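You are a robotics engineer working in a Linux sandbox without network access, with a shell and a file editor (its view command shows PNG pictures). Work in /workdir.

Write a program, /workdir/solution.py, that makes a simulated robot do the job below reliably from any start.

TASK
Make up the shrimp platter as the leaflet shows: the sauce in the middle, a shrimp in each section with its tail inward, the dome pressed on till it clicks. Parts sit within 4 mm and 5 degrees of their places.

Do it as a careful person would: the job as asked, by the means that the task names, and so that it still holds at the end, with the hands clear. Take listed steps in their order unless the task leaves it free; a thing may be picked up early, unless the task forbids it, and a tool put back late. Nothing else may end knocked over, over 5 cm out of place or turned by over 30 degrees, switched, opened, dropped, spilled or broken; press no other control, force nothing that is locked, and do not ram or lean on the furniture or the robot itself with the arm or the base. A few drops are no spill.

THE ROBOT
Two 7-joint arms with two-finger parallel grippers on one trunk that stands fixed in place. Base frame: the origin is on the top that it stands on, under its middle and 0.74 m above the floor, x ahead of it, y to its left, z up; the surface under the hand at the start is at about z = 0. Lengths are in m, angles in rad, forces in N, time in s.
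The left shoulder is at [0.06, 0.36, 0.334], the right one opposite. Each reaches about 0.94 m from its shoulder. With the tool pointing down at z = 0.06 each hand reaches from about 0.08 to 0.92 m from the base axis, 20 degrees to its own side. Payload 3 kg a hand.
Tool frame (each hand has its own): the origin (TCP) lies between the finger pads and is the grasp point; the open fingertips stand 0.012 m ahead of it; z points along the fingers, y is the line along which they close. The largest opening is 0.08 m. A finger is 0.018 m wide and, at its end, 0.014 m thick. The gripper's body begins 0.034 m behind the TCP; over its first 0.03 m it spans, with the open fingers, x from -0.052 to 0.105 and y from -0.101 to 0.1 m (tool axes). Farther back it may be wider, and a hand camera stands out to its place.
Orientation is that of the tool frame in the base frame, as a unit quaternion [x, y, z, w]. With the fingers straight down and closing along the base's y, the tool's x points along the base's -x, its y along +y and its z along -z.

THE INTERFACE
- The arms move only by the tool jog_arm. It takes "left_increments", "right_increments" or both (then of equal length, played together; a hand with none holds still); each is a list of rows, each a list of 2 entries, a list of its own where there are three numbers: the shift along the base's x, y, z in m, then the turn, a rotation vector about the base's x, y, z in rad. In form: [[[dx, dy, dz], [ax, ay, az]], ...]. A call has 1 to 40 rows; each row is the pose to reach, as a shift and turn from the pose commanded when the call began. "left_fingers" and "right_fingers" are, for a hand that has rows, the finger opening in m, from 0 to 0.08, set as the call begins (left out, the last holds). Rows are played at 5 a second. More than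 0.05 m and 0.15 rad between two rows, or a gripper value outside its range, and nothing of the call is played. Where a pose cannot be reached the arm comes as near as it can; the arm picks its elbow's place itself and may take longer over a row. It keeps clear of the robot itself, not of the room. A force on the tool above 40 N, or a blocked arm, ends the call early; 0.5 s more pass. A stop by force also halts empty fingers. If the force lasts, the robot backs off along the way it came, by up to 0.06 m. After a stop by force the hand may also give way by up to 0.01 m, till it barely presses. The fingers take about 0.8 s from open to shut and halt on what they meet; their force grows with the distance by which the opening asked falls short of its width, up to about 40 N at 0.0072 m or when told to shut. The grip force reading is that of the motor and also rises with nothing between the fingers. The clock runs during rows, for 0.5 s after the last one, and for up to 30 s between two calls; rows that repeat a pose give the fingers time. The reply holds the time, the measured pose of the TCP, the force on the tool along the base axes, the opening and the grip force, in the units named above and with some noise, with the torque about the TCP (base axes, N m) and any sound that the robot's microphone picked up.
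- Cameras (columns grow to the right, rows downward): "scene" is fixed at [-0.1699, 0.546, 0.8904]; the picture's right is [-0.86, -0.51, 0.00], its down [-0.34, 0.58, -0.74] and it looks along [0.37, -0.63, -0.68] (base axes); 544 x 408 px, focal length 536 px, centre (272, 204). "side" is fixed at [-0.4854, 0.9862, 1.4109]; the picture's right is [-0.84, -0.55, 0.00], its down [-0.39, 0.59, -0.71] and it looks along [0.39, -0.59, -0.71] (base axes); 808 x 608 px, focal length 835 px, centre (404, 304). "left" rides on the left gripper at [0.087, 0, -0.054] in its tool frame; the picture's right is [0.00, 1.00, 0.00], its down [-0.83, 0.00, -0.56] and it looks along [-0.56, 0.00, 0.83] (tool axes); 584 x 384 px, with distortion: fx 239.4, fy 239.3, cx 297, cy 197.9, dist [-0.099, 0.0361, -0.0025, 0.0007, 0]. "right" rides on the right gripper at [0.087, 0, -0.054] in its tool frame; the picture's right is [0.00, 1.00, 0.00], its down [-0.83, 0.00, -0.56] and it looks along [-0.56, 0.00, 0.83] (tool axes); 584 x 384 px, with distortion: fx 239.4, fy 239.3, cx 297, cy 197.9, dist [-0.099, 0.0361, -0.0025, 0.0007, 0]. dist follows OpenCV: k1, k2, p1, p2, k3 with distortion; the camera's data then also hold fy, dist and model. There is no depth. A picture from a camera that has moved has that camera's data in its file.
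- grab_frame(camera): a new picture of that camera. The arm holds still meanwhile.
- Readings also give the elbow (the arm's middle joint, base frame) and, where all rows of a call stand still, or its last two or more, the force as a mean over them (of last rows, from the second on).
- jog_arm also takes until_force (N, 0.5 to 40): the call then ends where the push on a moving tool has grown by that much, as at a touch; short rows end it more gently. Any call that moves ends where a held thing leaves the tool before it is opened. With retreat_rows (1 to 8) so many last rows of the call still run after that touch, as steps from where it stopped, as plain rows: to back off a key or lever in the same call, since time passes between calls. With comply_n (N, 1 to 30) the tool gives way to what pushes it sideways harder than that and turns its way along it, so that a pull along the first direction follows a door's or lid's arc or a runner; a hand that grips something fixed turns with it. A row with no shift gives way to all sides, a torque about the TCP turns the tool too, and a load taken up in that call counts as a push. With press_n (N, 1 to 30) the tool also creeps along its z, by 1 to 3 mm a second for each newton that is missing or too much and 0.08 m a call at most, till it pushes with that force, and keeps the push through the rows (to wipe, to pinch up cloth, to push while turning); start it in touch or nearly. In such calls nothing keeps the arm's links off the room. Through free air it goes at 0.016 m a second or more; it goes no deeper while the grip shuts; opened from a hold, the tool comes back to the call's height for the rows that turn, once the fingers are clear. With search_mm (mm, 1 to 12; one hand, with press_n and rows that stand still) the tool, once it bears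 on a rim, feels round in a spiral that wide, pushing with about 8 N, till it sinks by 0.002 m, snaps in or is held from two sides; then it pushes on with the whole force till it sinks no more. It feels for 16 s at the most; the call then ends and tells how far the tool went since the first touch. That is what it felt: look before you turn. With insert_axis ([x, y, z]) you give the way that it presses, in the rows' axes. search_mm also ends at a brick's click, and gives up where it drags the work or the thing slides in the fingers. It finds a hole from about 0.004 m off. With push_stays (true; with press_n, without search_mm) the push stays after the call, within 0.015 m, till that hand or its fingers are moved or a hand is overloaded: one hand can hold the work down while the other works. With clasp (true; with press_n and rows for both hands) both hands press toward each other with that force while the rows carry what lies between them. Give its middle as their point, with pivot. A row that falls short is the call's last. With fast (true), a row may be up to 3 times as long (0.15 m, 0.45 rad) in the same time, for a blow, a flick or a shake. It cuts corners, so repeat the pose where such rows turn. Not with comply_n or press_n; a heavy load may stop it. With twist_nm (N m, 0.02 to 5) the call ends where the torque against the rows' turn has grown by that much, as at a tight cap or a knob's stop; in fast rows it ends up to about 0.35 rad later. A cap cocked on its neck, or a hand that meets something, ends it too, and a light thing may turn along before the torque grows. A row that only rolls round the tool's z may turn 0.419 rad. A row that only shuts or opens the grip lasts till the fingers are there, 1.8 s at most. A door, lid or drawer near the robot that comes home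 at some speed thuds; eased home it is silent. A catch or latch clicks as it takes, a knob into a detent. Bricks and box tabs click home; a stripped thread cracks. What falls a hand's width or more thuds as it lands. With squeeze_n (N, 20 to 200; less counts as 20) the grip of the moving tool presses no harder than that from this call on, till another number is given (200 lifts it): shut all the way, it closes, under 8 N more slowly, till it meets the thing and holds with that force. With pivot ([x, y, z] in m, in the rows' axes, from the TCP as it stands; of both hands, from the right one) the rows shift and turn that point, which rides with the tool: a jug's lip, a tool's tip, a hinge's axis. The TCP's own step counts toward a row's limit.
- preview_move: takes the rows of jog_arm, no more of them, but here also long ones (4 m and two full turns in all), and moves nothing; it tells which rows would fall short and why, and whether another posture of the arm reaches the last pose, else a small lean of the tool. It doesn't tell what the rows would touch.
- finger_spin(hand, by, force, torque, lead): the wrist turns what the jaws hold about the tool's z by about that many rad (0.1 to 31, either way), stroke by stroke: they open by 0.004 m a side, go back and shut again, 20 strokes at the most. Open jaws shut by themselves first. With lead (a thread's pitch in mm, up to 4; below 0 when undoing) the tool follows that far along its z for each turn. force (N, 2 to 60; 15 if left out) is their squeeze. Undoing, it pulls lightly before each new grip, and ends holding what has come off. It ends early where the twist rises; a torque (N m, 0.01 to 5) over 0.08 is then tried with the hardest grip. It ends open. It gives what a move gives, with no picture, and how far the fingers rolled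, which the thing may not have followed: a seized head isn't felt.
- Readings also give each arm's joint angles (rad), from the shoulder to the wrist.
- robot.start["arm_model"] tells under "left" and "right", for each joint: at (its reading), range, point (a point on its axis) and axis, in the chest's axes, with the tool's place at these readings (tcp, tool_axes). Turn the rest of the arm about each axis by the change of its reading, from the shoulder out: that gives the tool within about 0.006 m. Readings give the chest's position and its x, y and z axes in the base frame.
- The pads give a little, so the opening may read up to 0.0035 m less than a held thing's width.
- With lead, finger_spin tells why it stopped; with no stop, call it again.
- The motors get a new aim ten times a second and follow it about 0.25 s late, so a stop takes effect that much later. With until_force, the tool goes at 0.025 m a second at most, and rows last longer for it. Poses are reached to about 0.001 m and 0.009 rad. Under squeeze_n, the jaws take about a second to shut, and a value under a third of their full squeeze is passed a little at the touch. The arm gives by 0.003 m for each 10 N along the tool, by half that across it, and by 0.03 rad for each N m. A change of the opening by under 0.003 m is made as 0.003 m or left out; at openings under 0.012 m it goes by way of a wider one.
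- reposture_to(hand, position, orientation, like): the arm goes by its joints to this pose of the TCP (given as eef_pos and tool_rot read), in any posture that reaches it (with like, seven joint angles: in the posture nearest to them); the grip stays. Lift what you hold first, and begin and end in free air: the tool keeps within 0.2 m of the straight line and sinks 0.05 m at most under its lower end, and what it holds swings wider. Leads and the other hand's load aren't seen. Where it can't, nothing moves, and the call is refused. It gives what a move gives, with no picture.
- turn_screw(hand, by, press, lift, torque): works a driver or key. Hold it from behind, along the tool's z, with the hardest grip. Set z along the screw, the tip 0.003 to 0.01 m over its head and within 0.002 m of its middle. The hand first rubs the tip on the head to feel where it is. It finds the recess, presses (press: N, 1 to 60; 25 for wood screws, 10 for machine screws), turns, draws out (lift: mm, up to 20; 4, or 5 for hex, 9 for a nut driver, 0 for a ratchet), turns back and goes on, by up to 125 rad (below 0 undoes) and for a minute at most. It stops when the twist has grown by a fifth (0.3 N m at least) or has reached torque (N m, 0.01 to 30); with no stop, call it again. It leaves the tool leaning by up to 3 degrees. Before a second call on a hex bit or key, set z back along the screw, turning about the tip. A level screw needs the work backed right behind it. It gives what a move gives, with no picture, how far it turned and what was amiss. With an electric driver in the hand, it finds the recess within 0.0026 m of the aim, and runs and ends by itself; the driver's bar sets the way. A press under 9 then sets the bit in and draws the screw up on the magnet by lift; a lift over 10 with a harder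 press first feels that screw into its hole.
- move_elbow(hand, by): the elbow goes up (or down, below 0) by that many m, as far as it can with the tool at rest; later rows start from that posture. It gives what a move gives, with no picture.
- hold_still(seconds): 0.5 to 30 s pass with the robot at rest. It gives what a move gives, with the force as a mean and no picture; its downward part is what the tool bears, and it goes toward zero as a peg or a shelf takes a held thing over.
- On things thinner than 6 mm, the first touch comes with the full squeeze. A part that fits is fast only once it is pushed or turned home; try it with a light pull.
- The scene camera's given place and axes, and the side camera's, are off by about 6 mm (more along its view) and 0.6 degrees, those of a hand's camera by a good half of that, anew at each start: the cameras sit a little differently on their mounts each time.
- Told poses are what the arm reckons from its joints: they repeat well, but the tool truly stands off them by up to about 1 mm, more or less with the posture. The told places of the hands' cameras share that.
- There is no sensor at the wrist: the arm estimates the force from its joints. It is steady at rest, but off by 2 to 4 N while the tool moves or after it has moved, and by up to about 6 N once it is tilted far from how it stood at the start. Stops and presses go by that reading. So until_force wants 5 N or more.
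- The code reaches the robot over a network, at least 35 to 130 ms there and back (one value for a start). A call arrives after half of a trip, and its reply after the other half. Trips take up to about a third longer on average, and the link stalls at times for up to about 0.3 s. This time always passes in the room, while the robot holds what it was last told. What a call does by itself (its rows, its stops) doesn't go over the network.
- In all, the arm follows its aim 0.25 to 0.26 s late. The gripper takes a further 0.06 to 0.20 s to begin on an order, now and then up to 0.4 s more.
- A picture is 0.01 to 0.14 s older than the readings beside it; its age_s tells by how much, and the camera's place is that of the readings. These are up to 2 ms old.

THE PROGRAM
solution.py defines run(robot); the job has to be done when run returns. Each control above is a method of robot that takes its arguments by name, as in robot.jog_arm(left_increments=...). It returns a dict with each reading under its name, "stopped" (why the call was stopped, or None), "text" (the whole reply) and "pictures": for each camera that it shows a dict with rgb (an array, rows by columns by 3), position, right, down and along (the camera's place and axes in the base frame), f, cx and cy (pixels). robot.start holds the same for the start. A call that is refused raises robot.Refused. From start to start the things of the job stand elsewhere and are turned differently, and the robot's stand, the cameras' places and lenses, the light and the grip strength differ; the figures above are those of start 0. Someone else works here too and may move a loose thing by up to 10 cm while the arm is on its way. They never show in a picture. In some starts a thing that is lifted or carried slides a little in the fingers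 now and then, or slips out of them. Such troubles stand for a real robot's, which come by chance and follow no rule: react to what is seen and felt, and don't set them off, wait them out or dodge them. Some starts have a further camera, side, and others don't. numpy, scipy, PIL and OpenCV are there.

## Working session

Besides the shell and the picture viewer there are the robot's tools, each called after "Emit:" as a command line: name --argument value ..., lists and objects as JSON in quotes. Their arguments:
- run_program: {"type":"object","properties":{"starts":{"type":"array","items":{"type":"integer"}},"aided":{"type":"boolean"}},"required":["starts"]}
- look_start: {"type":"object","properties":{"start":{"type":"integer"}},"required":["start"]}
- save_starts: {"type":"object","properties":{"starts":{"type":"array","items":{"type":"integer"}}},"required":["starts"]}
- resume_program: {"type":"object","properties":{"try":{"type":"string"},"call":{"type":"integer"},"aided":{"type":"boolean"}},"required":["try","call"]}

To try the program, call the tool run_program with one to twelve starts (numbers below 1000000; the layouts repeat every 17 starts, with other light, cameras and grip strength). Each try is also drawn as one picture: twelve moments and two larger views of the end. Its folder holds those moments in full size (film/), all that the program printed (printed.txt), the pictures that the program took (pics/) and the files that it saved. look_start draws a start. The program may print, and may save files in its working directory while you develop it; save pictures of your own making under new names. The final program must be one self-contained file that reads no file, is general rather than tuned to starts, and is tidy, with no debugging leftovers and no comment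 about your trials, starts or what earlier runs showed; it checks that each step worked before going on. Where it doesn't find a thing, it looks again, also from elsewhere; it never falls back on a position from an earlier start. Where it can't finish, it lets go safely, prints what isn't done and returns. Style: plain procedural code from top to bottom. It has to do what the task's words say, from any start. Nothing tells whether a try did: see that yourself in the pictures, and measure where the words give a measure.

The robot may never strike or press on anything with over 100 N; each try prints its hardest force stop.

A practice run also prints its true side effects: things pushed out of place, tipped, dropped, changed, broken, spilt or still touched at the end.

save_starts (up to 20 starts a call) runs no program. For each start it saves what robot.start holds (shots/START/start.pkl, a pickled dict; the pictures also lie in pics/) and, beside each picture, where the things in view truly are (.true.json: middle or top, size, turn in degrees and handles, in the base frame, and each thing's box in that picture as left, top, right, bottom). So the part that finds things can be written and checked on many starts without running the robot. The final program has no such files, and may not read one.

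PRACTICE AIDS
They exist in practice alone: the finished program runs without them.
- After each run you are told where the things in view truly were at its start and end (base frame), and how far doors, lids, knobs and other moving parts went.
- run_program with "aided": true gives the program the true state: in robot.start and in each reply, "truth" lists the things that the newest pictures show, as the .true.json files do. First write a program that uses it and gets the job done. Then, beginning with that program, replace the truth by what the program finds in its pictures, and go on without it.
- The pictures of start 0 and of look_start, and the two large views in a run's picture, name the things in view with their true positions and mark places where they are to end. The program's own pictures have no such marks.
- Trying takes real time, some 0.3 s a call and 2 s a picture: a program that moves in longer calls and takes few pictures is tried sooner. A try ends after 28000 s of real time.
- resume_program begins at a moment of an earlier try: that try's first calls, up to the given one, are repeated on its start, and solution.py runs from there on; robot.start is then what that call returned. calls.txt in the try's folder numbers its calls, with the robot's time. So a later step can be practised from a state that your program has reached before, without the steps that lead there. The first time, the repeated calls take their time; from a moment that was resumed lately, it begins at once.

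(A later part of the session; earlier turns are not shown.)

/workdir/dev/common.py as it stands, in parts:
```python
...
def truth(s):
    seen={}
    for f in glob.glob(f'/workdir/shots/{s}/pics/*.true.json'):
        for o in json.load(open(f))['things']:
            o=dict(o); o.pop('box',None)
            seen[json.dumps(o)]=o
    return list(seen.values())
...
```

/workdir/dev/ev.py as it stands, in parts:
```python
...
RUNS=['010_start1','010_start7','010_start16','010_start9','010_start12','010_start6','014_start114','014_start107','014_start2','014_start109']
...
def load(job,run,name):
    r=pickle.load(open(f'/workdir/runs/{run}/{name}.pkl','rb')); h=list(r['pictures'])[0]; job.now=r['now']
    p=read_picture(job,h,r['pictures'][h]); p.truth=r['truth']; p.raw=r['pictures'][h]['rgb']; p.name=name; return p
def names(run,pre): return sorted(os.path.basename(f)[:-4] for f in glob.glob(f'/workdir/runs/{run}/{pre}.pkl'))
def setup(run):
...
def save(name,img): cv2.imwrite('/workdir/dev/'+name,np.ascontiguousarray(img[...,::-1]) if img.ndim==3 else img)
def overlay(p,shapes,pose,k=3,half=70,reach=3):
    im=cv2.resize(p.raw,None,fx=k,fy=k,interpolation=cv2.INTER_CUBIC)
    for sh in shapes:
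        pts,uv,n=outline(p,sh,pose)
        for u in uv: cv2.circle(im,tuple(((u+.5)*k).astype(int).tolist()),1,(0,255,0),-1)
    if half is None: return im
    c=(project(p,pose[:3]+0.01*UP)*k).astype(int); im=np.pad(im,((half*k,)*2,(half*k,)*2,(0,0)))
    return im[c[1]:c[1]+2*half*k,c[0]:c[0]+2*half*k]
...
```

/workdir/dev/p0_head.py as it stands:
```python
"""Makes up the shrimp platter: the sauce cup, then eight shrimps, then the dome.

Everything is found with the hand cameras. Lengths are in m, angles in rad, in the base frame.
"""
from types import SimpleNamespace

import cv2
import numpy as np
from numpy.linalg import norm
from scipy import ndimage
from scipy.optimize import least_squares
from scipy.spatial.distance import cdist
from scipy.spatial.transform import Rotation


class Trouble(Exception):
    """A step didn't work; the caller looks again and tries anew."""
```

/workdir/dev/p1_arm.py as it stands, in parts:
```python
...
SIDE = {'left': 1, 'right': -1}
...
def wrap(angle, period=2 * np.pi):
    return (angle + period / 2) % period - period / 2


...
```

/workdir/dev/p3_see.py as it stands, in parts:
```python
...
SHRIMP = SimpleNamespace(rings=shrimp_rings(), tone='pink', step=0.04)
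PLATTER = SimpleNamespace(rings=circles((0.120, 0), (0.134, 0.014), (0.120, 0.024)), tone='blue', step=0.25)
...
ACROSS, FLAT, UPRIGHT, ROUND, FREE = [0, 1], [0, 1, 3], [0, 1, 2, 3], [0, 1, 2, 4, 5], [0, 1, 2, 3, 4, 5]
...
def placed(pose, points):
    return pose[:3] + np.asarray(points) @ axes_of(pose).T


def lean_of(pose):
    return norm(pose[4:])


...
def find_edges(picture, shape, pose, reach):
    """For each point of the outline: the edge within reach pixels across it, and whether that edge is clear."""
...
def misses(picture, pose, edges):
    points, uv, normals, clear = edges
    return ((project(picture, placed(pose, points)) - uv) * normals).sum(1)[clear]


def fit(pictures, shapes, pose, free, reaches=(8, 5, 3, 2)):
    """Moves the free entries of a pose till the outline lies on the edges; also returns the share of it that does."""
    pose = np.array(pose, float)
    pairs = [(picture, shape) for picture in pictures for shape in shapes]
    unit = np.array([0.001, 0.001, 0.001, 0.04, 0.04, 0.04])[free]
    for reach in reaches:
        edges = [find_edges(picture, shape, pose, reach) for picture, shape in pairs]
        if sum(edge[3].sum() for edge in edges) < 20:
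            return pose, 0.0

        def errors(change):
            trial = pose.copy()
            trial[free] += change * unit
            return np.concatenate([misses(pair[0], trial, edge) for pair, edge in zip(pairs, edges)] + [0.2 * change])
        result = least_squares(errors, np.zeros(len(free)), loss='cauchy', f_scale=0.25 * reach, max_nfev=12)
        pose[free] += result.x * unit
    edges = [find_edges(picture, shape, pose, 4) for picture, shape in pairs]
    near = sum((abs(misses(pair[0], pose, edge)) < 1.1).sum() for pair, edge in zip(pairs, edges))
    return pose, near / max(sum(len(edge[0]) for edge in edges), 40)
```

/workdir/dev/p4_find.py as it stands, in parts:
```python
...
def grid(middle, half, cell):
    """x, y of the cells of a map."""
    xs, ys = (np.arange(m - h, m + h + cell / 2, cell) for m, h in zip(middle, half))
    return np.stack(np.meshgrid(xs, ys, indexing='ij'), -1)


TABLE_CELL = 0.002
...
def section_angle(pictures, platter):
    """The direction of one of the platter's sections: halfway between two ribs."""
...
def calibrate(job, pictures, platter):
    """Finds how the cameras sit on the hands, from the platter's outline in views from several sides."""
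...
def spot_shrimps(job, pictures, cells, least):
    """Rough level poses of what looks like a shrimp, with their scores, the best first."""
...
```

```bash
cd /workdir/dev; cat p4_find.py; cat collect.py; cat ev.py; cat common.py
```

```text
# ---------------------------------------------------------------- finding the things

def grid(middle, half, cell):
    """x, y of the cells of a map."""
    xs, ys = (np.arange(m - h, m + h + cell / 2, cell) for m, h in zip(middle, half))
    return np.stack(np.meshgrid(xs, ys, indexing='ij'), -1)


TABLE_CELL = 0.002
TABLE = grid((0.35, 0.06), (0.39, 0.74), TABLE_CELL)


def plan_view(job, pictures, tone, cells, height):
    """A tone on a level plane, against that of the table's wood, and where it was seen; steep views count most."""
    P = np.dstack([cells, np.full(cells.shape[:2], height)])
    total = weights = 0
    for picture in pictures:
        uv = project(picture, P)
        rays = P - picture.position
        weight = (pixels(picture.free, uv) > 0.99) * (rays[..., 2] / norm(rays, axis=2)) ** 16
        total = total + weight * (pixels(getattr(picture, tone), uv) - job.wood[picture.hand][tone])
        weights = weights + weight
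    return (total / (weights + 1e-12)).astype(np.float32), weights > 1e-6


def match(view, seen, inside, around, faint):
    """How well a view is high on one mask and low on the other, from -1 to 1; contrast under faint counts less."""
    def mean(image, mask):
        return cv2.filter2D(image, -1, (mask / mask.sum()).astype(np.float32), borderType=cv2.BORDER_CONSTANT)
    high, low = mean(view, inside), mean(view, around)
    spread = (mean(view ** 2, inside) + mean(view ** 2, around)) / 2 - ((high + low) / 2) ** 2
    score = (high - low) / 2 / np.sqrt(np.maximum(spread, 0) + faint ** 2)
    return score * (mean(seen.astype(np.float32), inside | around) > 0.8)


def band(inner, outer, size, cell):
    radius = norm(grid((0, 0), [cell * round(size / cell)] * 2, cell), axis=2)
    return (radius >= inner) & (radius < outer)


def best_cell(score, cells):
    return cells[np.unravel_index(score.argmax(), score.shape)], score.max()


def level_pose(xy, z=0.0, yaw=0.0):
    return np.array([xy[0], xy[1], z, yaw, 0, 0])


def on_table(job, cells):
    """The cells that lie before the leaflet and the wall and beside the robot."""
    clear = room_gap(job, np.dstack([cells, np.zeros(cells.shape[:2])])) > 0.008
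    return clear & (np.hypot(cells[..., 0] - 0.06, abs(cells[..., 1]) - 0.36) > 0.1) & (norm(cells, axis=2) > 0.055)


def wood_tones(pictures):
    """The tones of the table's top: it is the yellowest large thing in a wide view."""
    tones = {tone: np.concatenate([getattr(p, tone)[p.free > 0] for p in pictures]) for tone in ('blue', 'pink', 'white')}
    wood = tones['blue'] < np.percentile(tones['blue'], 35)
    return {tone: np.median(values[wood]) for tone, values in tones.items()}


def find_leaflet(job, pictures):
    """The foot of the leaflet: a straight edge from wood to paper, 0.42 m long."""
    blue, seen = plan_view(job, pictures, 'blue', TABLE, 0.0)
    paper = np.float32((blue > 0.2) & (blue < 0.8)) - np.float32(blue > 0.8) * 0.5
    best = (0.0, None)
    for yaw in np.radians(np.arange(-8, 8.1, 1)):
        x, y = np.moveaxis(grid((0, 0), (0.06, 0.26), TABLE_CELL) @ about('z', yaw)[:2, :2], 2, 0)
        inside = (x >= 0) & (x < 0.012) & (abs(y) < 0.21)
        around = (x > -0.012) & (x < 0.012) & (abs(y) < 0.25) & ~inside
        xy, score = best_cell(match(paper, seen, inside, around, 0.1) * (TABLE[..., 0] > 0.35) * (TABLE[..., 1] > -0.55), TABLE)
        if score > best[0]:
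            best = score, SimpleNamespace(foot=np.r_[xy, 0], yaw=yaw, half_width=0.215)
    if best[0] < 0.5:
        raise Trouble('the leaflet is not seen')
    return best[1]


def spot_platter(job, pictures):
    cells = TABLE[::2, ::2]
    blue, seen = plan_view(job, pictures, 'blue', cells, 0.014)
    score = match(np.clip(blue, 0, 1.5), seen, band(0.1, 0.13, 0.16, 0.004), band(0.138, 0.155, 0.16, 0.004), 0.5)
    xy, score = best_cell(score * on_table(job, cells), cells)
    if score < 0.5:
        raise Trouble('the platter is not seen')
    return level_pose(xy)


def section_angle(pictures, platter):
    """The direction of one of the platter's sections: halfway between two ribs."""
    angle = np.radians(np.arange(0, 360, 0.25))
    ring = np.c_[np.cos(angle), np.sin(angle), 0 * angle]
    P = platter[:3] + np.arange(0.045, 0.112, 0.002)[:, None, None] * ring + 0.0105 * UP
    profile = 0
    for picture in pictures:
        uv = project(picture, P)
        light = np.log(pixels(picture.rgb, uv).sum(2) + 20)
        plain = (pixels(picture.free, uv) > 0.99) & (pixels(picture.blue, uv) > 0.3)
        plain = ndimage.minimum_filter(plain, (3, 21), mode='wrap')
        slope = np.minimum(abs(np.roll(light, 1, 1) - np.roll(light, -1, 1)), 0.15) * plain
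        profile = profile + slope.reshape(-1, 180).sum(0) / (plain.reshape(-1, 180).sum(0) + 10)
    return angle[ndimage.gaussian_filter1d(profile, 6, mode='wrap').argmax()] - np.pi / 8


def calibrate(job, pictures, platter):
    """Finds how the cameras sit on the hands, from the platter's outline in views from several sides."""
    platter = platter.copy()
    mounts = [job.mount[hand] for hand in SIDE]
    expected = np.array([0.002, 0.002, 0.005, 0.007, 0.007, 0.007])
    for reach in (10, 6, 3, 2):
        edges = [find_edges(picture, PLATTER, platter, reach) for picture in pictures]

        def errors(x):
            platter[:2], mounts[0][:], mounts[1][:] = x[:2], x[2:8], x[8:]
            return np.concatenate([misses(picture, platter, edge) for picture, edge in zip(pictures, edges)]
                                  + [mount / expected for mount in mounts])
        errors(least_squares(errors, np.r_[platter[:2], mounts[0], mounts[1]], loss='soft_l1',
                             f_scale=0.2 * reach, x_scale=0.001, max_nfev=15).x)
    if min(fit([picture], [PLATTER], platter, ACROSS, ())[1] for picture in pictures) < 0.5:
        raise Trouble('the views of the platter disagree')
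    platter[3] = section_angle(pictures, platter)
    return platter


def spot_cup(job, pictures):
    white, seen = plan_view(job, pictures, 'white', TABLE, 0.042)
    score = match(white, seen, band(0.019, 0.026, 0.04, TABLE_CELL), band(0.03, 0.037, 0.04, TABLE_CELL), 0.1)
    xy, score = best_cell(score * on_table(job, TABLE), TABLE)
    return level_pose(xy, 0.006) if score > 0.5 else None


def spot_dome(job, pictures):
    white, seen = plan_view(job, pictures, 'white', TABLE, 0.003)
    beside = band(0.116, 0.122, 0.14, TABLE_CELL) | band(0.132, 0.138, 0.14, TABLE_CELL)
    rim = match(np.clip(white - cv2.GaussianBlur(white, (0, 0), 4), -0.15, 0.15), seen,
                band(0.125, 0.129, 0.14, TABLE_CELL), beside, 0.01)
    white, seen = plan_view(job, pictures, 'white', TABLE, 0.08)
    knob = match(white, seen, band(0, 0.012, 0.03, TABLE_CELL), band(0.02, 0.028, 0.03, TABLE_CELL), 0.05)
    xy, score = best_cell((rim + ndimage.maximum_filter(knob, 3)) * on_table(job, TABLE), TABLE)
    return level_pose(xy) if score > 0.9 else None


def shrimp_mask(yaw, cell):
    half = round(0.042 / cell)
    mask = np.zeros((2 * half + 1,) * 2, np.uint8)
    corners = ((SHRIMP.rings @ about('z', yaw).T)[..., 1::-1] / cell + half) * 16
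    for k in range(len(corners) - 1):
        cv2.fillConvexPoly(mask, cv2.convexHull(corners[k:k + 2].reshape(-1, 2).astype(np.int32)), 1, shift=4)
    return mask > 0


def spot_shrimps(job, pictures, cells, least):
    """Rough level poses of what looks like a shrimp, with their scores, the best first."""
    pink, seen = plan_view(job, pictures, 'pink', cells, 0.012)
    pink = np.clip(cv2.GaussianBlur(pink, (0, 0), 0.8), -0.1, 0.2)
    yaws = np.radians(np.arange(0, 360, 10))
    scores = []
    for yaw in yaws:
        mask = shrimp_mask(yaw, TABLE_CELL)
        around = (ndimage.distance_transform_edt(~mask) < 5) & ~ndimage.binary_dilation(mask)
        scores.append(match(pink, seen, ndimage.binary_erosion(mask), around, 0.03))
    score, turn = np.max(scores, 0) * on_table(job, cells), yaws[np.argmax(scores, 0)]
    found = []
    while score.max() > least:
        peak = np.unravel_index(score.argmax(), score.shape)
        found.append((level_pose(cells[peak], 0.005, turn[peak]), score[peak]))
        score[norm(cells - cells[peak], axis=2) < 0.028] = 0
    return found


import pickle, time
def snap(job, hand, name):
    r = job.robot.grab_frame(camera=hand); r['now'] = {k: v for k, v in job.now.items() if k not in ('pictures', 'truth', 'arm_model')}
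    pickle.dump(r, open(name + '.pkl', 'wb')); return r
def run(robot):
    job = SimpleNamespace(robot=robot, now=robot.start, random=np.random.default_rng(0), dome=None,
        leaflet=SimpleNamespace(foot=np.array([0.48, 0, 0]), yaw=0.0, half_width=1.0))
    T = {repr(o['centre']): o for o in robot.start['truth']}
    for h in SIDE:
        p, R = tool_pose(job, h)
        slide(job, h, np.array([0.42, SIDE[h] * max(0.25, SIDE[h] * p[1]), 0.40]), R, step=0.04)
    for h in SIDE:
        for k, (x, y, z, yaw, pitch) in enumerate(((0.36, 0.44, 0.45, 0, -0.35), (0.38, 0.10, 0.45, 0, -0.35), (0.20, 0.15, 0.40, 0.5, -0.6))):
            c, q = easiest_posture(job, h, *view_pose([x, SIDE[h] * y, z], -SIDE[h] * yaw, pitch))
            travel(job, h, q); r = snap(job, h, f's{h[0]}{k}')
            T.update({repr(o['centre']): o for o in r['truth']})
    T = list(T.values()); pickle.dump(T, open('truth.pkl', 'wb'))
    g = lambda n: [o for o in T if n in o['name']]
    L = g('platter leaflet')[0]; job.leaflet = SimpleNamespace(foot=np.array([L['centre'][0] - 0.0965, L['centre'][1], 0]), yaw=np.radians(L['yaw'] + 90), half_width=0.22)
    job.dome = np.array(g('dome')[0]['centre']); P = np.array(g('blue shrimp')[0]['centre'])
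    for h in ('right', 'left'):
        toward = np.arctan2(*(P - shoulder(h))[1::-1])
        for k, (turn, dist, pitch) in enumerate(((-1.4, 0.27, -0.35), (0, 0.21, -0.45), (1.4, 0.27, -0.35), (0, 0.38, -0.2))):
            R = pointing_down(toward + turn, pitch); along = R @ [-0.56, 0, 0.83]
            aim = P + R @ [-0.83, 0, -0.56] * dist * 0.2
            c, q = easiest_posture(job, h, *view_pose(aim - along * dist, toward + turn, pitch))
            if c < np.inf: travel(job, h, q); snap(job, h, f'p{h[0]}{k}')
            else: print('no platter view', h, k)
    plans = []
    for n, o in enumerate(g('cooked') + g('cocktail') + g('dome')):
        y = np.radians(o['yaw']); c = np.array(o['centre']); best = []
        if 'cooked' in o['name']: opts = [((-3.7, 7), 95, 0, 0)] + [((5, -2), d, pt, 3 + abs(pt) / 10) for d in (115, 135, 155, 180) for pt in (0, -15, 15, -30, 30)]; dz = 0.0075
        else: opts = [((0, 0), d, pt, abs(pt) / 10) for d in range(0, 180, 30) for pt in (0, -15)]; dz = 0.012 if 'cock' in o['name'] else 0.036
        for (gx, gy), d, pt, extra in opts:
            for h in SIDE:
                for f in (0, np.pi):
                    R = pointing_down(y + np.radians(d - 90) + f, np.radians(pt)); p = c + about('z', y) @ [gx / 1000, gy / 1000, dz]
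                    cost, q = approach_posture(job, h, p, R, -0.07 * R[:, 2]); best.append((cost + extra, h, d, pt, p, R, q, n, o))
        plans.append(min(best, key=lambda a: a[0]))
    for cost, h, d, pt, p, R, q, n, o in sorted(plans, key=lambda a: a[1]):
        if cost == np.inf: print('NO PLAN', o['centre']); continue
        t = time.time()
        try: travel(job, h, q)
        except Trouble as e: print('TROUBLE', o['centre'], h, d, pt, np.round(q, 2), e); continue
        ok = in_reach(job, h, p, R); dq = abs(joints(job, h) - q).max()
        if not ok or dq > 0.15 or cost > 4: print('plan', o['name'][:6], o['centre'][:2], h, d, pt, round(cost, 1), 'q5 %.1f' % q[4], 'reach', ok, 'dq %.2f' % dq)
        snap(job, h, f'h{n}')
        slide(job, h, p - 0.12 * R[:, 2], R); snap(job, h, f'u{n}')
import pickle,glob,os,time,sys
exec(''.join(open('/workdir/dev/'+f).read() for f in ('p0_head.py','p1_arm.py','p2_move.py','p3_see.py','p4_find.py')))
np.set_printoptions(precision=1,suppress=True,linewidth=200)
RUNS=['010_start1','010_start7','010_start16','010_start9','010_start12','010_start6','014_start114','014_start107','014_start2','014_start109']
def newjob(): return SimpleNamespace(mount={h:np.zeros(6) for h in SIDE},wood={},leaflet=None)
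def load(job,run,name):
    r=pickle.load(open(f'/workdir/runs/{run}/{name}.pkl','rb')); h=list(r['pictures'])[0]; job.now=r['now']
    p=read_picture(job,h,r['pictures'][h]); p.truth=r['truth']; p.raw=r['pictures'][h]['rgb']; p.name=name; return p
def names(run,pre): return sorted(os.path.basename(f)[:-4] for f in glob.glob(f'/workdir/runs/{run}/{pre}.pkl'))
def setup(run):
    job=newjob(); S=[load(job,run,n) for n in names(run,'s[lr]?')]
    for h in SIDE: job.wood[h]=wood_tones([p for p in S if p.hand==h])
    T=pickle.load(open(f'/workdir/runs/{run}/truth.pkl','rb')); job.g=lambda n:[o for o in T if n in o['name']]
    f=f'/workdir/dev/cache_{run}.pkl'
    if os.path.exists(f):
        job.leaflet,job.platter,m=pickle.load(open(f,'rb'))
        for h in SIDE: job.mount[h][:]=m[h]
    else:
        job.leaflet=find_leaflet(job,S); job.rough=spot_platter(job,S)
        job.platter=calibrate(job,[load(job,run,n) for n in names(run,'p[lr]?')],job.rough)
        pickle.dump((job.leaflet,job.platter,job.mount),open(f,'wb'))
    return job,S
def save(name,img): cv2.imwrite('/workdir/dev/'+name,np.ascontiguousarray(img[...,::-1]) if img.ndim==3 else img)
def overlay(p,shapes,pose,k=3,half=70,reach=3):
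    im=cv2.resize(p.raw,None,fx=k,fy=k,interpolation=cv2.INTER_CUBIC)
    for sh in shapes:
        pts,uv,n=outline(p,sh,pose)
        for u in uv: cv2.circle(im,tuple(((u+.5)*k).astype(int).tolist()),1,(0,255,0),-1)
    if half is None: return im
    c=(project(p,pose[:3]+0.01*UP)*k).astype(int); im=np.pad(im,((half*k,)*2,(half*k,)*2,(0,0)))
    return im[c[1]:c[1]+2*half*k,c[0]:c[0]+2*half*k]
if __name__=='__main__':
  for run in RUNS:
    t=time.time(); job,S=setup(run); g=job.g; t1=time.time()
    L=g('platter leaflet')[0]; P=g('blue shrimp')[0]
    d=lambda a,o:(a[:2]-o['centre'][:2])*1000 if a is not None else None
    print(run,'leaf',d(job.leaflet.foot,L)+[96.5,0],round(np.degrees(job.leaflet.yaw)-L['yaw']-90),'plat',d(job.platter,P),'%.1f'%wrap(np.degrees(job.platter[3])-P['yaw'],45),'mount',job.mount['left']*1000,job.mount['right']*1000,'cup',d(spot_cup(job,S),g('cocktail')[0]),'dome',d(spot_dome(job,S),g('dome')[0]))
    F=spot_shrimps(job,S,TABLE,0.45); C=g('cooked'); out=[]
    for p,s in F[:11]:
        o=min(C,key=lambda o:norm(d(p,o))); e=norm(d(p,o))
        out.append('%.2f:%.0f/%.0f'%(s,e,wrap(np.degrees(p[3])-o['yaw'],360)) if e<15 else '%.2f:X(%.2f,%.2f)'%(s,*p[:2]))
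    print('    ',*out,'t %.1f %.1f'%(t1-t,time.time()-t1))
import json,glob,pickle,numpy as np
def truth(s):
    seen={}
    for f in glob.glob(f'/workdir/shots/{s}/pics/*.true.json'):
        for o in json.load(open(f))['things']:
            o=dict(o); o.pop('box',None)
            seen[json.dumps(o)]=o
    return list(seen.values())
def start(s): return pickle.load(open(f'/workdir/shots/{s}/start.pkl','rb'))
import cv2
def project(pic, P):
    d = np.asarray(P,float) - pic['position']
    z = d @ pic['along']; x = d @ pic['right'] / z; y = d @ pic['down'] / z
    if 'dist' in pic:
        k1,k2,p1,p2,k3 = pic['dist']; r2 = x*x+y*y; g = 1+r2*(k1+r2*(k2+r2*k3))
        x, y = x*g+2*p1*x*y+p2*(r2+2*x*x), y*g+p1*(r2+2*y*y)+2*p2*x*y
    return np.stack([pic['cx']+pic['f']*x, pic['cy']+pic.get('fy',pic['f'])*y],-1)
def sample(pic, P, img=None, off=-0.5):
    uv = project(pic,P).astype(np.float32)+off
    return cv2.remap(pic['rgb'] if img is None else img, uv[...,0], uv[...,1], cv2.INTER_CUBIC)
def loadpic(run,name):
    r=pickle.load(open(f'/workdir/runs/{run}/{name}.pkl','rb')); return list(r['pictures'].values())[0]
def save(name,img): cv2.imwrite('/workdir/dev/'+name, np.ascontiguousarray(img[...,::-1]) if img.ndim==3 else img)
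from scipy.spatial.transform import Rotation as Rot
from scipy.optimize import least_squares
from scipy import ndimage as ndi
def corrected(pic, cal):
    A=np.array([pic['right'],pic['down'],pic['along']]).T
    U,_,V=np.linalg.svd(A); A=U@V
    q=dict(pic); q['position']=pic['position']+A@cal[:3]
    B=A@Rot.from_rotvec(cal[3:]).as_matrix(); q['right'],q['down'],q['along']=B.T
    return q
def normed(pic, uv):
    K=np.array([[pic['f'],0,pic['cx']-.5],[0,pic.get('fy',pic['f']),pic['cy']-.5],[0,0,1]])
    n=cv2.undistortPointsIter(np.asarray(uv,float).reshape(-1,1,2),K,np.array(pic.get('dist',np.zeros(5)),float),None,None,(3,30,1e-9)).reshape(-1,2)
    return np.c_[n,np.ones(len(n))]
def rays(pic,n):
    d=n@np.array([pic['right'],pic['down'],pic['along']]); return d/np.linalg.norm(d,axis=1,keepdims=True)
def subpix(rgb, mask, pts, reach=3):
    g=cv2.GaussianBlur(mask.astype(np.float32),(0,0),2.0)
    gy,gx=np.gradient(g); n=np.c_[gx[pts[:,1],pts[:,0]],gy[pts[:,1],pts[:,0]]]; n/=np.linalg.norm(n,axis=1,keepdims=True)+1e-9
    t=np.arange(-reach-1,reach+1.01,0.25)
    xy=(pts[:,None,:]+t[None,:,None]*n[:,None,:]).astype(np.float32)
    im=cv2.GaussianBlur(rgb.astype(np.float32),(0,0),0.7)
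    pr=cv2.remap(im,xy[...,0],xy[...,1],cv2.INTER_CUBIC)
    gr=np.linalg.norm(pr[:,4:]-pr[:,:-4],axis=2)*np.exp(-0.5*(t[2:-2]/reach)**2)
    k=gr.argmax(1)
    return pts+t[2:-2][k][:,None]*n
```

View /workdir/start0/pics/000_scene.png

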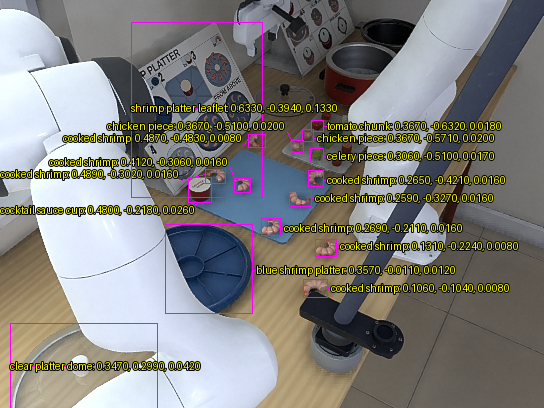

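```bash
cd /workdir/dev; python - <<'E'
from ev import *
run='010_start9'
job,S=setup(run)
ims=[load(job,run,n).raw for n in ['pl0','pl1','pr1','h8','h9','u9']]
save('m1.png',np.vstack([np.hstack(ims[:3]),np.hstack(ims[3:])]))
import json
for o in pickle.load(open(f'/workdir/runs/{run}/truth.pkl','rb')): print(json.dumps(o)[:420])
E
```

```text
Traceback (most recent call last):
  File "<stdin>", line 4, in <module>
  File "/workdir/dev/ev.py", line 7, in load
    r=pickle.load(open(f'/workdir/runs/{run}/{name}.pkl','rb')); h=list(r['pictures'])[0]; job.now=r['now']
                  ~~~~^^^^^^^^^^^^^^^^^^^^^^^^^^^^^^^^^^^^^^^^
FileNotFoundError: [Errno 2] No such file or directory: '/workdir/runs/010_start9/pr1.pkl'
```

View /workdir/dev/m1.png

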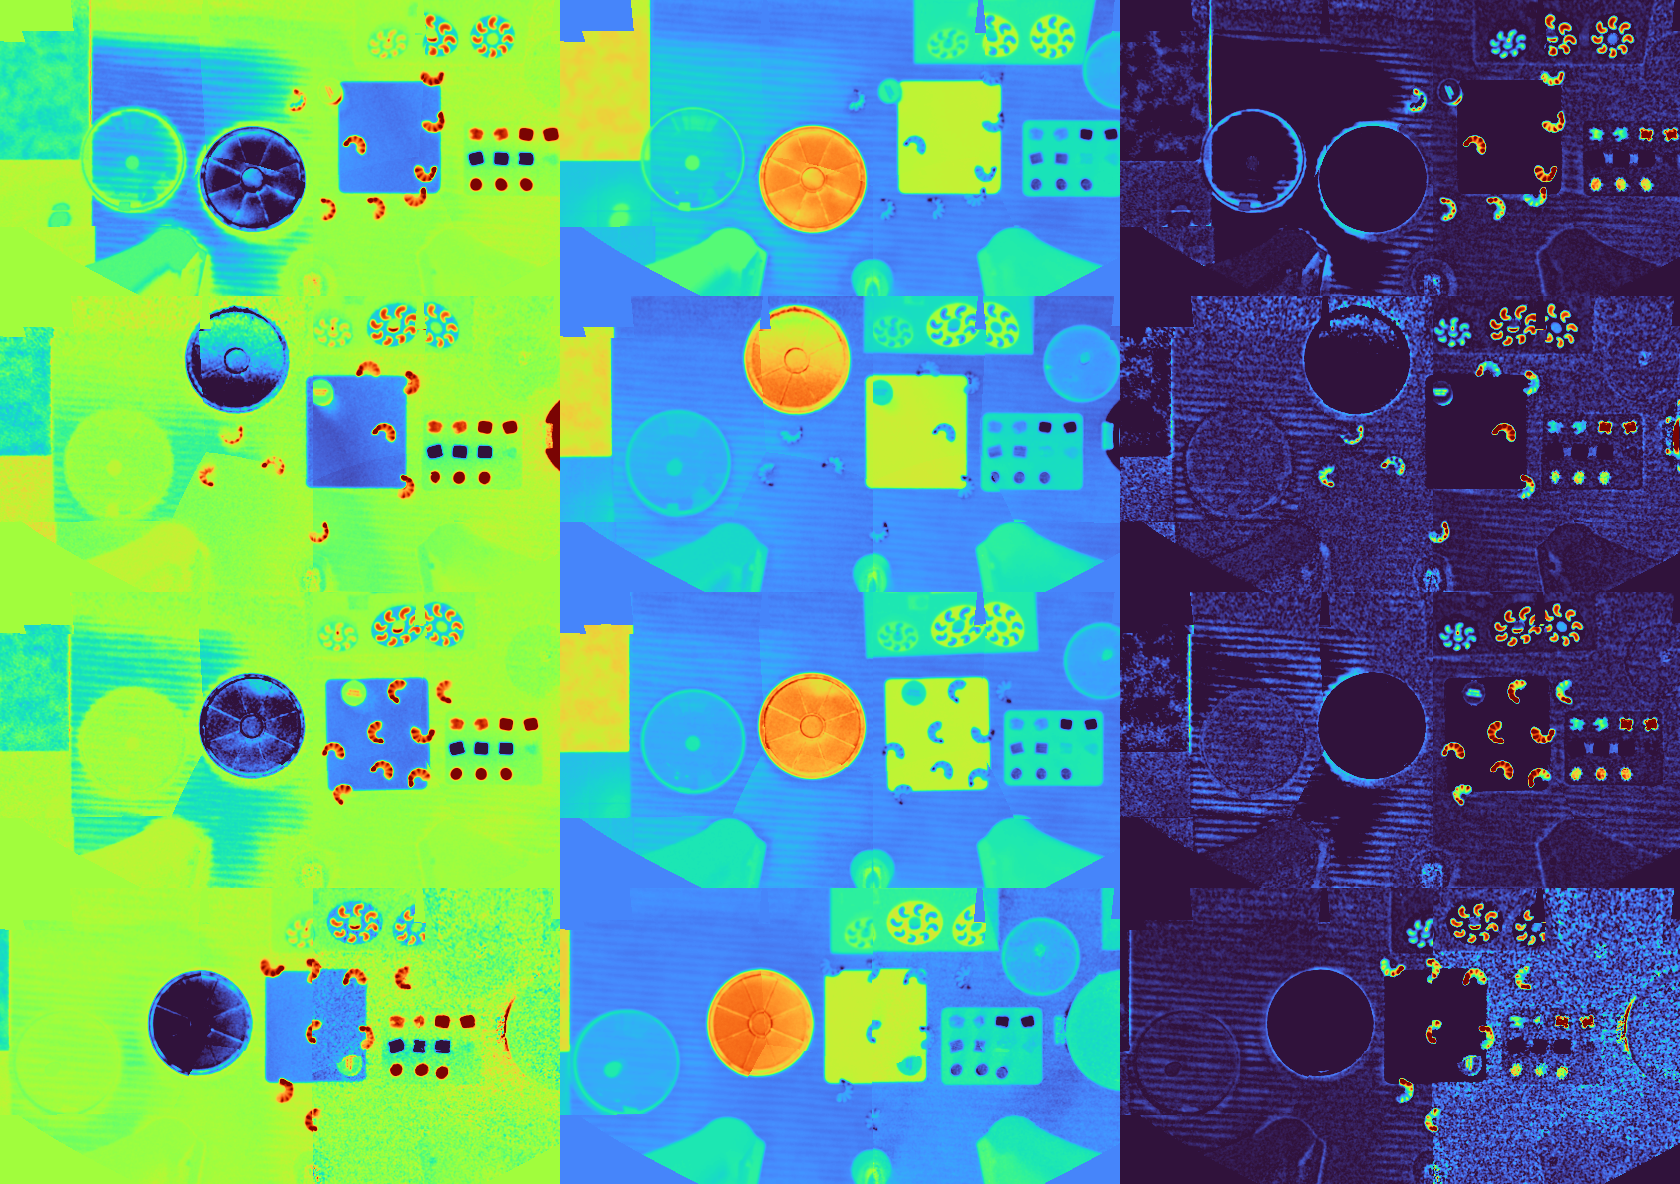

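```bash
cd /workdir/dev; python - <<'E'
from ev import *
run='014_start109'
for r in RUNS: print(r,names(r,'p[lr]?'))
job,S=setup(run)
P=names(run,'p[lr]?')
ims=[load(job,run,n).raw for n in P[:3]+['h8','h9','u9']]
save('m1.png',np.vstack([np.hstack(ims[:3]),np.hstack(ims[3:])]))
import json
seen=set()
for o in pickle.load(open(f'/workdir/runs/{run}/truth.pkl','rb')):
    if o['name'] not in seen or 'cooked' in o['name']: print(json.dumps(o)[:300])
    seen.add(o['name'])
E
```

```text
010_start1 ['pl0', 'pl2', 'pl3', 'pr0', 'pr2', 'pr3']
010_start7 ['pl0', 'pl1', 'pl2', 'pl3', 'pr0', 'pr1', 'pr2', 'pr3']
010_start16 ['pl0', 'pl1', 'pl2', 'pl3', 'pr0', 'pr1', 'pr2', 'pr3']
010_start9 ['pl0', 'pl1', 'pl2', 'pl3', 'pr0', 'pr2', 'pr3']
010_start12 ['pl0', 'pl1', 'pl2', 'pl3', 'pr0', 'pr1', 'pr2', 'pr3']
010_start6 ['pl0', 'pl1', 'pl2', 'pl3', 'pr0', 'pr1', 'pr2', 'pr3']
014_start114 ['pl0', 'pl1', 'pl2', 'pl3', 'pr0', 'pr1', 'pr2', 'pr3']
014_start107 ['pl0', 'pl1', 'pl2', 'pl3', 'pr0', 'pr1', 'pr2', 'pr3']
014_start2 ['pl0', 'pl1', 'pl2', 'pl3', 'pr0', 'pr1', 'pr2', 'pr3']
014_start109 ['pl0', 'pl1', 'pl2', 'pl3', 'pr0', 'pr1', 'pr2', 'pr3']
{"name": "blue shrimp platter", "centre": [0.323, 0.133, 0.012], "size": [0.268, 0.268, 0.024], "yaw": -91.0, "tilt": 0, "foot_top_z": [0.0, 0.024]}
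{"name": "cocktail sauce cup", "centre": [0.44, -0.128, 0.026], "size": [0.056, 0.056, 0.036], "yaw": 96.0, "tilt": 0, "foot_top_z": [0.008, 0.044]}
{"name": "cooked shrimp", "centre": [0.252, -0.144, 0.016], "size": [0.056, 0.036, 0.016], "yaw": -146.0, "tilt": 0, "foot_top_z": [0.008, 0.024]}
{"name": "cooked shrimp", "centre": [0.052, -0.107, 0.008], "size": [0.056, 0.036, 0.016], "yaw": 101.0, "tilt": 0, "foot_top_z": [0.0, 0.016]}
{"name": "cooked shrimp", "centre": [0.038, -0.233, 0.008], "size": [0.056, 0.036, 0.016], "yaw": -14.0, "tilt": 0, "foot_top_z": [0.0, 0.016]}
{"name": "cooked shrimp", "centre": [0.297, -0.058, 0.016], "size": [0.056, 0.036, 0.016], "yaw": -141.0, "tilt": 0, "foot_top_z": [0.008, 0.024]}
{"name": "cooked shrimp", "centre": [0.356, -0.167, 0.016], "size": [0.056, 0.036, 0.016], "yaw": -108.0, "tilt": 0, "foot_top_z": [0.008, 0.024]}
{"name": "cooked shrimp", "centre": [0.345, -0.245, 0.016], "size": [0.056, 0.036, 0.016], "yaw": -150.0, "tilt": 0, "foot_top_z": [0.008, 0.024]}
{"name": "cooked shrimp", "centre": [0.419, -0.329, 0.008], "size": [0.056, 0.036, 0.016], "yaw": -37.0, "tilt": 0, "foot_top_z": [0.0, 0.016]}
{"name": "cooked shrimp", "centre": [0.453, -0.206, 0.014], "size": [0.056, 0.036, 0.016], "yaw": -99.0, "tilt": 33, "foot_top_z": [-0.005, 0.034]}
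{"name": "clear platter dome", "centre": [0.413, 0.483, 0.042], "size": [0.26, 0.26, 0.084], "yaw": -135.0, "tilt": 0, "foot_top_z": [0.0, 0.084]}
{"name": "shrimp platter leaflet", "centre": [0.59, -0.249, 0.133], "size": [0.42, 0.193, 0.265], "yaw": -89.0, "tilt": 0, "foot_top_z": [0.0, 0.265]}
{"name": "chicken piece", "centre": [0.317, -0.36, 0.02], "size": [0.034, 0.029, 0.024], "yaw": -97.0, "tilt": 0, "foot_top_z": [0.008, 0.033]}
{"name": "blue cutting board", "centre": [0.308, -0.16, 0.004], "size": [0.255, 0.28, 0.008], "yaw": -90.0, "tilt": 0, "foot_top_z": [0.0, 0.008]}
{"name": "celery piece", "centre": [0.256, -0.36, 0.017], "size": [0.032, 0.03, 0.018], "yaw": -75.0, "tilt": 0, "foot_top_z": [0.008, 0.026]}
{"name": "tomato chunk", "centre": [0.317, -0.482, 0.018], "size": [0.03, 0.027, 0.021], "yaw": -97.0, "tilt": 0, "foot_top_z": [0.008, 0.029]}
{"name": "sausage piece", "centre": [0.195, -0.36, 0.02], "size": [0.028, 0.028, 0.024], "yaw": -106.0, "tilt": 0, "foot_top_z": [0.008, 0.032]}
```

View /workdir/dev/m1.png

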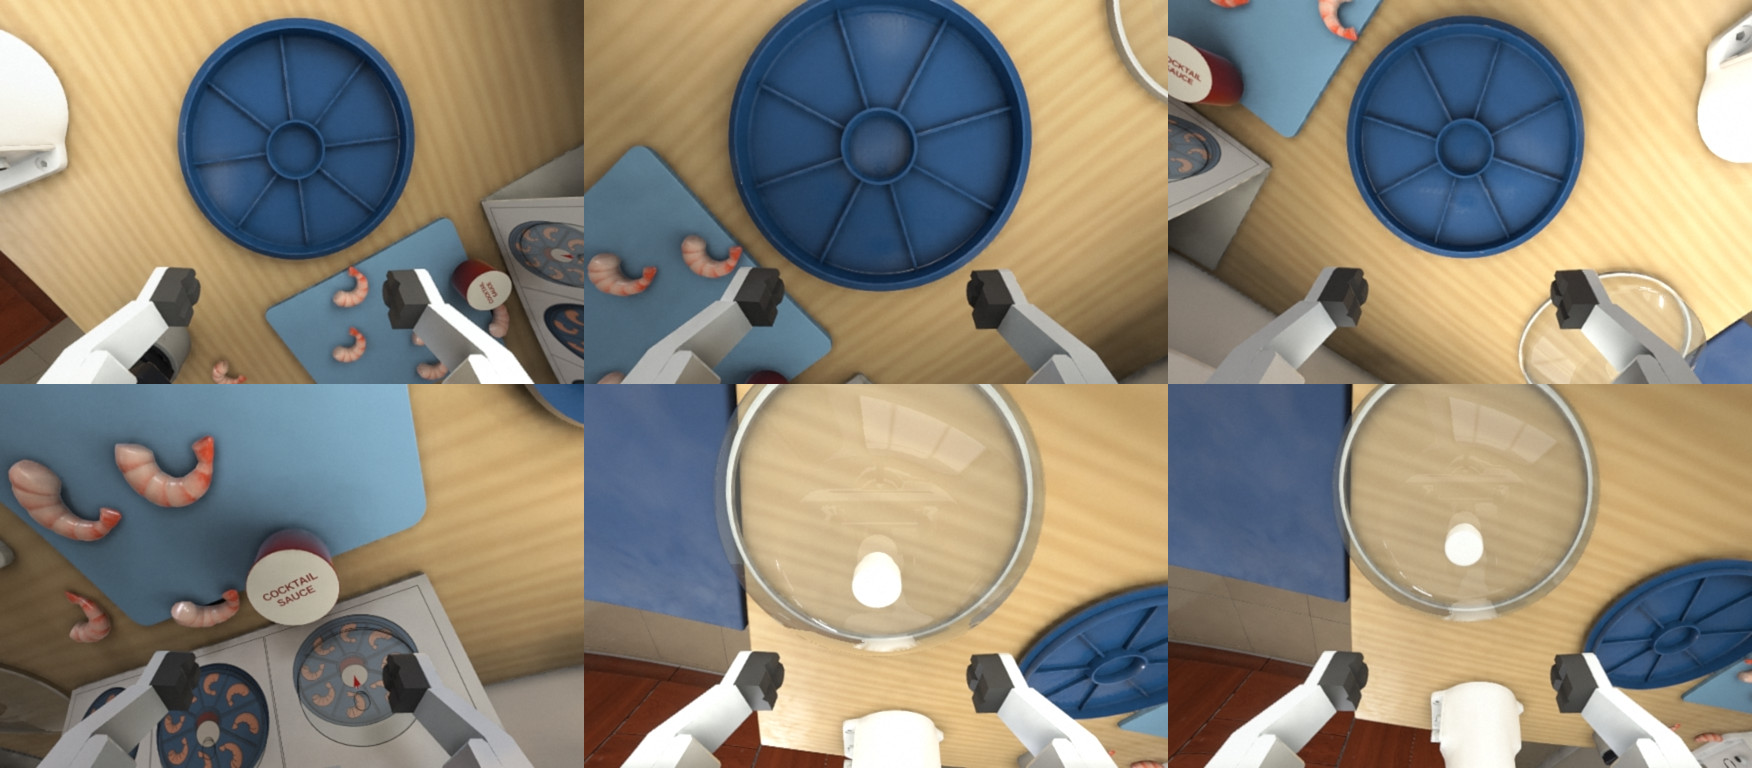

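```bash
cd /workdir/dev; python - <<'E'
import re
s=open('p4_find.py').read()
old=s[s.index('def calibrate'):s.index('def spot_cup')]
new='''def calibrate(job, pictures, platter):
    """Finds how the cameras sit on the hands, from the platter's outline in views from several sides."""
    platter = platter.copy()
    mounts = [job.mount[hand] for hand in SIDE]
    expected = np.array([0.002, 0.002, 0.004, 0.006, 0.006, 0.006])
    for reach in (10, 6, 3, 2):
        edges = [find_edges(picture, PLATTER, platter, reach) for picture in pictures]

        def errors(x):
            platter[:2], mounts[0][:], mounts[1][:] = x[:2], x[2:8], x[8:]
            off = np.concatenate([misses(picture, platter, edge) for picture, edge in zip(pictures, edges)])
            return np.r_[0.25 * softened(off, 0.2 * reach), mounts[0] / expected, mounts[1] / expected]
        errors(least_squares(errors, np.r_[platter[:2], mounts[0], mounts[1]], x_scale=0.001, max_nfev=15).x)
    return platter


'''
s=s.replace(old,new); open('p4_find.py','w').write(s)
s=open('p3_see.py').read()
s=s.replace('''def fit(pictures''','''def softened(errors, scale):
    """Errors that count less and less as they grow beyond a scale."""
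    return np.sign(errors) * scale * np.sqrt(np.log1p((errors / scale) ** 2))


def fit(pictures''')
open('p3_see.py','w').write(s)
s=open('ev.py').read()
s=s.replace("job.platter=calibrate(job,[load(job,run,n) for n in names(run,'p[lr]?')],job.rough)","PV=[load(job,run,n) for n in names(run,'p[lr]?')]; job.platter=calibrate(job,PV+S,job.rough); job.platter[3]=section_angle(PV,job.platter)")
open('ev.py','w').write(s)
E
rm cache_*; cat > ev2.py <<'E'
from ev import *
for run in RUNS:
    job,S=setup(run); g=job.g; P=g('blue shrimp')[0]
    PV=[load(job,run,n) for n in names(run,'p[lr]?')]
    d=lambda a,o:(a[:2]-o['centre'][:2])*1000
    print(run,d(job.platter,P),'%.1f'%wrap(np.degrees(job.platter[3])-P['yaw'],45),job.mount['left']*1000,job.mount['right']*1000)
    print('    ',*['%s %.1f/%.2f'%(p.name,norm((f:=fit([p],[PLATTER],job.platter,ACROSS,(2,)))[0][:2]-job.platter[:2])*1000,f[1]) for p in PV+S])
E
python ev2.py
```

```text
010_start1 [ 1.  -1.8] 0.0 [-0.8 -0.4  1.5  2.   2.2  4.5] [-1.8 -3.4 -2.5  2.2 -0.5 -5. ]
     pl0 0.2/1.00 pl2 0.0/0.99 pl3 0.3/0.89 pr0 0.1/1.00 pr2 0.2/1.00 pr3 0.6/0.93 sl0 0.3/1.00 sl1 0.1/0.94 sl2 2.0/1.00 sr0 2.0/0.83 sr1 0.7/1.00 sr2 0.0/0.00
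010_start7 [-0.1  0.3] 0.2 [-1.3 -0.5  6.5  7.5  3.4 10.2] [ 0.3  1.3 -2.1 -2.5  1.  -3.8]
     pl0 0.3/1.00 pl1 0.1/1.00 pl2 0.3/1.00 pl3 0.2/1.00 pr0 0.2/1.00 pr1 0.2/1.00 pr2 0.1/1.00 pr3 0.1/1.00 sl0 0.1/1.00 sl1 0.5/1.00 sl2 0.1/0.96 sr0 0.4/1.00 sr1 0.4/1.00 sr2 0.2/1.00
010_start16 [0.2 0.1] 0.2 [-2.  -3.7  8.6  2.4 -2.   1.1] [ 1.2 -2.7  4.  -2.3 -2.   6.5]
     pl0 0.8/1.00 pl1 0.2/1.00 pl2 0.1/1.00 pl3 0.2/0.99 pr0 0.2/1.00 pr1 0.3/1.00 pr2 0.3/1.00 pr3 0.2/1.00 sl0 0.3/1.00 sl1 0.9/1.00 sl2 0.4/1.00 sr0 0.1/0.91 sr1 0.9/1.00 sr2 1.4/1.00
010_start9 [-0.7  1. ] 0.2 [ 1.6  0.6  5.4 -7.1 -2.4 -1. ] [-1.3 -0.6  2.9  0.5 -2.7  0.9]
     pl0 0.4/1.00 pl1 0.1/1.00 pl2 0.1/1.00 pl3 0.1/1.00 pr0 0.2/1.00 pr2 0.2/1.00 pr3 0.1/1.00 sl0 0.1/1.00 sl1 0.3/1.00 sl2 0.1/0.97 sr0 0.0/0.00 sr1 0.0/1.00 sr2 0.0/0.00
010_start12 [ 1.2 -1. ] -0.2 [ 1.  -0.3  2.8  1.5  3.1  2. ] [-0.1 -1.3  2.1  0.6  1.8 -0.7]
     pl0 0.6/1.00 pl1 0.2/1.00 pl2 0.5/1.00 pl3 0.2/1.00 pr0 0.9/1.00 pr1 0.1/1.00 pr2 0.4/1.00 pr3 0.2/1.00 sl0 0.4/1.00 sl1 0.6/1.00 sl2 0.3/1.00 sr0 0.9/1.00 sr1 0.5/1.00 sr2 0.3/1.00
010_start6 [0.1 0.2] 0.5 [ 6.  -0.5  3.5 -5.   0.4  6.5] [ 0.6  2.6 -0.4 -1.4  5.1  0.6]
     pl0 0.3/1.00 pl1 0.2/1.00 pl2 0.1/1.00 pl3 0.1/1.00 pr0 0.4/1.00 pr1 0.1/1.00 pr2 0.2/1.00 pr3 0.3/1.00 sl0 0.6/0.99 sl1 0.4/1.00 sl2 0.2/1.00 sr0 1.0/1.00 sr1 0.2/1.00 sr2 0.9/1.00
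014_start114 [-0.2 -1.5] -0.2 [ 2.2  2.  -2.9  1.5 -5.1 -2.3] [-1.6  1.  -3.8 -0.5  0.9 -0.6]
     pl0 0.2/1.00 pl1 0.5/1.00 pl2 0.1/1.00 pl3 0.3/1.00 pr0 0.2/1.00 pr1 0.2/1.00 pr2 0.2/1.00 pr3 0.3/1.00 sl0 0.4/1.00 sl1 0.7/1.00 sl2 0.2/1.00 sr0 0.4/1.00 sr1 0.2/1.00 sr2 0.6/1.00
014_start107 [ 0.6 -1.2] 0.0 [-1.9 -0.9 -3.4 -2.8 -6.   1. ] [-1.6  0.1 -8.3  3.6  4.6 -1.1]
     pl0 0.3/1.00 pl1 0.3/1.00 pl2 0.3/1.00 pl3 0.2/1.00 pr0 0.2/1.00 pr1 0.1/1.00 pr2 0.4/1.00 pr3 0.4/1.00 sl0 0.2/1.00 sl1 0.7/1.00 sl2 0.3/1.00 sr0 0.5/1.00 sr1 0.1/1.00 sr2 0.7/1.00
014_start2 [0.5 0.4] 0.0 [ 1.  -2.3  3.   5.4 -1.4  0.2] [-2.5 -0.9  7.2 -6.2 -4.3  4.1]
     pl0 0.1/1.00 pl1 0.2/1.00 pl2 0.3/1.00 pl3 0.1/1.00 pr0 0.1/1.00 pr1 0.4/1.00 pr2 0.0/1.00 pr3 0.3/1.00 sl0 0.3/1.00 sl1 0.1/1.00 sl2 0.1/0.99 sr0 1.4/1.00 sr1 0.4/1.00 sr2 0.2/1.00
014_start109 [-0.9  0. ] 0.0 [ 2.   1.   3.7  3.7 -3.3 -5. ] [ 0.6 -3.8 -4.7 -0.6 -0.5  1.5]
     pl0 0.5/1.00 pl1 0.3/1.00 pl2 0.4/1.00 pl3 0.4/1.00 pr0 0.2/1.00 pr1 0.5/1.00 pr2 0.5/1.00 pr3 0.0/1.00 sl0 0.7/1.00 sl1 0.3/1.00 sl2 0.4/1.00 sr0 0.3/1.00 sr1 0.4/1.00 sr2 0.9/1.00
```

```bash
cd /workdir/dev; cat > ev3.py <<'E'
from ev import *
tiles=[]; E=[]
for run in RUNS:
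    job,S=setup(run); g=job.g; C=g('cooked'); print(run)
    for n,o in enumerate(C):
        if not os.path.exists(f'/workdir/runs/{run}/h{n}.pkl'): continue
        H=[load(job,run,f'{k}{n}') for k in 'hu']
        o=min([t for t in H[0].truth if 'cooked' in t['name']],key=lambda t:norm(np.subtract(t['centre'],o['centre'])))
        F=spot_shrimps(job,H[:1],grid(o['centre'][:2],(0.06,0.06),TABLE_CELL),0.3)
        F=[f for f in F if norm(f[0][:2]-o['centre'][:2])<0.02]
        if not F: print('  none',n); continue
        t=time.time()
        pose,sh=fit(H,[SHRIMP],F[0][0],FREE,(12,8,5,3,2)); t=time.time()-t
        c=placed(pose,[0,0,0.008]); e=(c-o['centre'])*1000; ey=wrap(np.degrees(pose[3])-o['yaw'],360)
        E.append([*e,ey,np.degrees(lean_of(pose)),o['tilt'],sh])
        print('  ',n,'%.2f'%F[0][1],e,'yaw %.1f lean %.0f/%d share %.2f t %.1f'%(ey,np.degrees(lean_of(pose)),o['tilt'],sh,t)) if (sh<0.8 or norm(e)>2.5 or abs(ey)>3 or abs(np.degrees(lean_of(pose))-o['tilt'])>4) else 0
        tiles.append(overlay(H[0],[SHRIMP],pose,k=2,half=45))
E=np.array(E); f=E[:,5]<3
np.set_printoptions(precision=2)
print('flat',f.sum(),np.median(E[f],0),E[f].std(0)); print('tilt',np.median(E[~f],0),E[~f].std(0))
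tiles+=[tiles[0]*0]*(-len(tiles)%10)
save('m1.png',np.vstack([np.hstack(tiles[i:i+10]) for i in range(0,len(tiles),10)]))
E
python ev3.py
```

```text
010_start1
   0 0.88 [ 1.2 -2.2 -1.3] yaw 2.1 lean 16/0 share 0.64 t 0.1
   1 0.88 [-0.2  0.4 -3.4] yaw 4.3 lean 6/0 share 0.74 t 0.1
   3 0.68 [-0.9  1.5 -3.5] yaw 1.8 lean 9/0 share 0.56 t 0.1
   4 0.84 [ 0.7 -2.5  0. ] yaw -1.2 lean 15/16 share 0.83 t 0.1
   6 0.85 [ 1.4 -1.   0.2] yaw 0.9 lean 2/0 share 0.79 t 0.1
010_start7
010_start16
   0 0.94 [ 0.9 -0.9  2.5] yaw -1.0 lean 2/0 share 0.99 t 0.0
010_start9
   1 0.90 [-0.6  0.9  2.3] yaw -0.5 lean 2/0 share 0.93 t 0.0
   2 0.87 [-1.3  0.4  2.7] yaw 0.7 lean 2/0 share 0.92 t 0.0
   5 0.83 [-2.   0.4  2.7] yaw 1.2 lean 36/36 share 0.94 t 0.1
010_start12
   6 0.82 [ 2.5 -0.2  0.7] yaw -2.1 lean 12/14 share 0.82 t 0.1
010_start6
014_start114
   1 0.60 [-1.6 -1.4  0.3] yaw 1.1 lean 1/0 share 0.72 t 0.1
   2 0.57 [21.1  6.2  8.5] yaw 60.1 lean 74/0 share 0.26 t 0.1
   3 0.95 [-1.5 -1.2  1.7] yaw -0.4 lean 2/0 share 0.98 t 0.0
   4 0.51 [ -4.8  -4.  -15.6] yaw 3.2 lean 47/0 share 0.52 t 0.1
   5 0.90 [-2.1 -0.4  2. ] yaw 0.3 lean 1/0 share 0.98 t 0.1
014_start107
   7 0.93 [-3.1 -1.1 -1.9] yaw -0.8 lean 1/0 share 1.00 t 0.0
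014_start2
014_start109
   5 0.97 [-1.4 -2.2  2.2] yaw -0.1 lean 1/0 share 0.99 t 0.0
flat 60 [-0.18 -0.66  0.71 -0.37  1.11  0.    0.98] [ 2.96  1.29  2.59  7.77 11.1   0.    0.13]
tilt [-0.21 -0.18  0.99  0.67 16.67 18.    0.88] [1.16 0.97 0.64 1.36 7.98 7.42 0.06]
```

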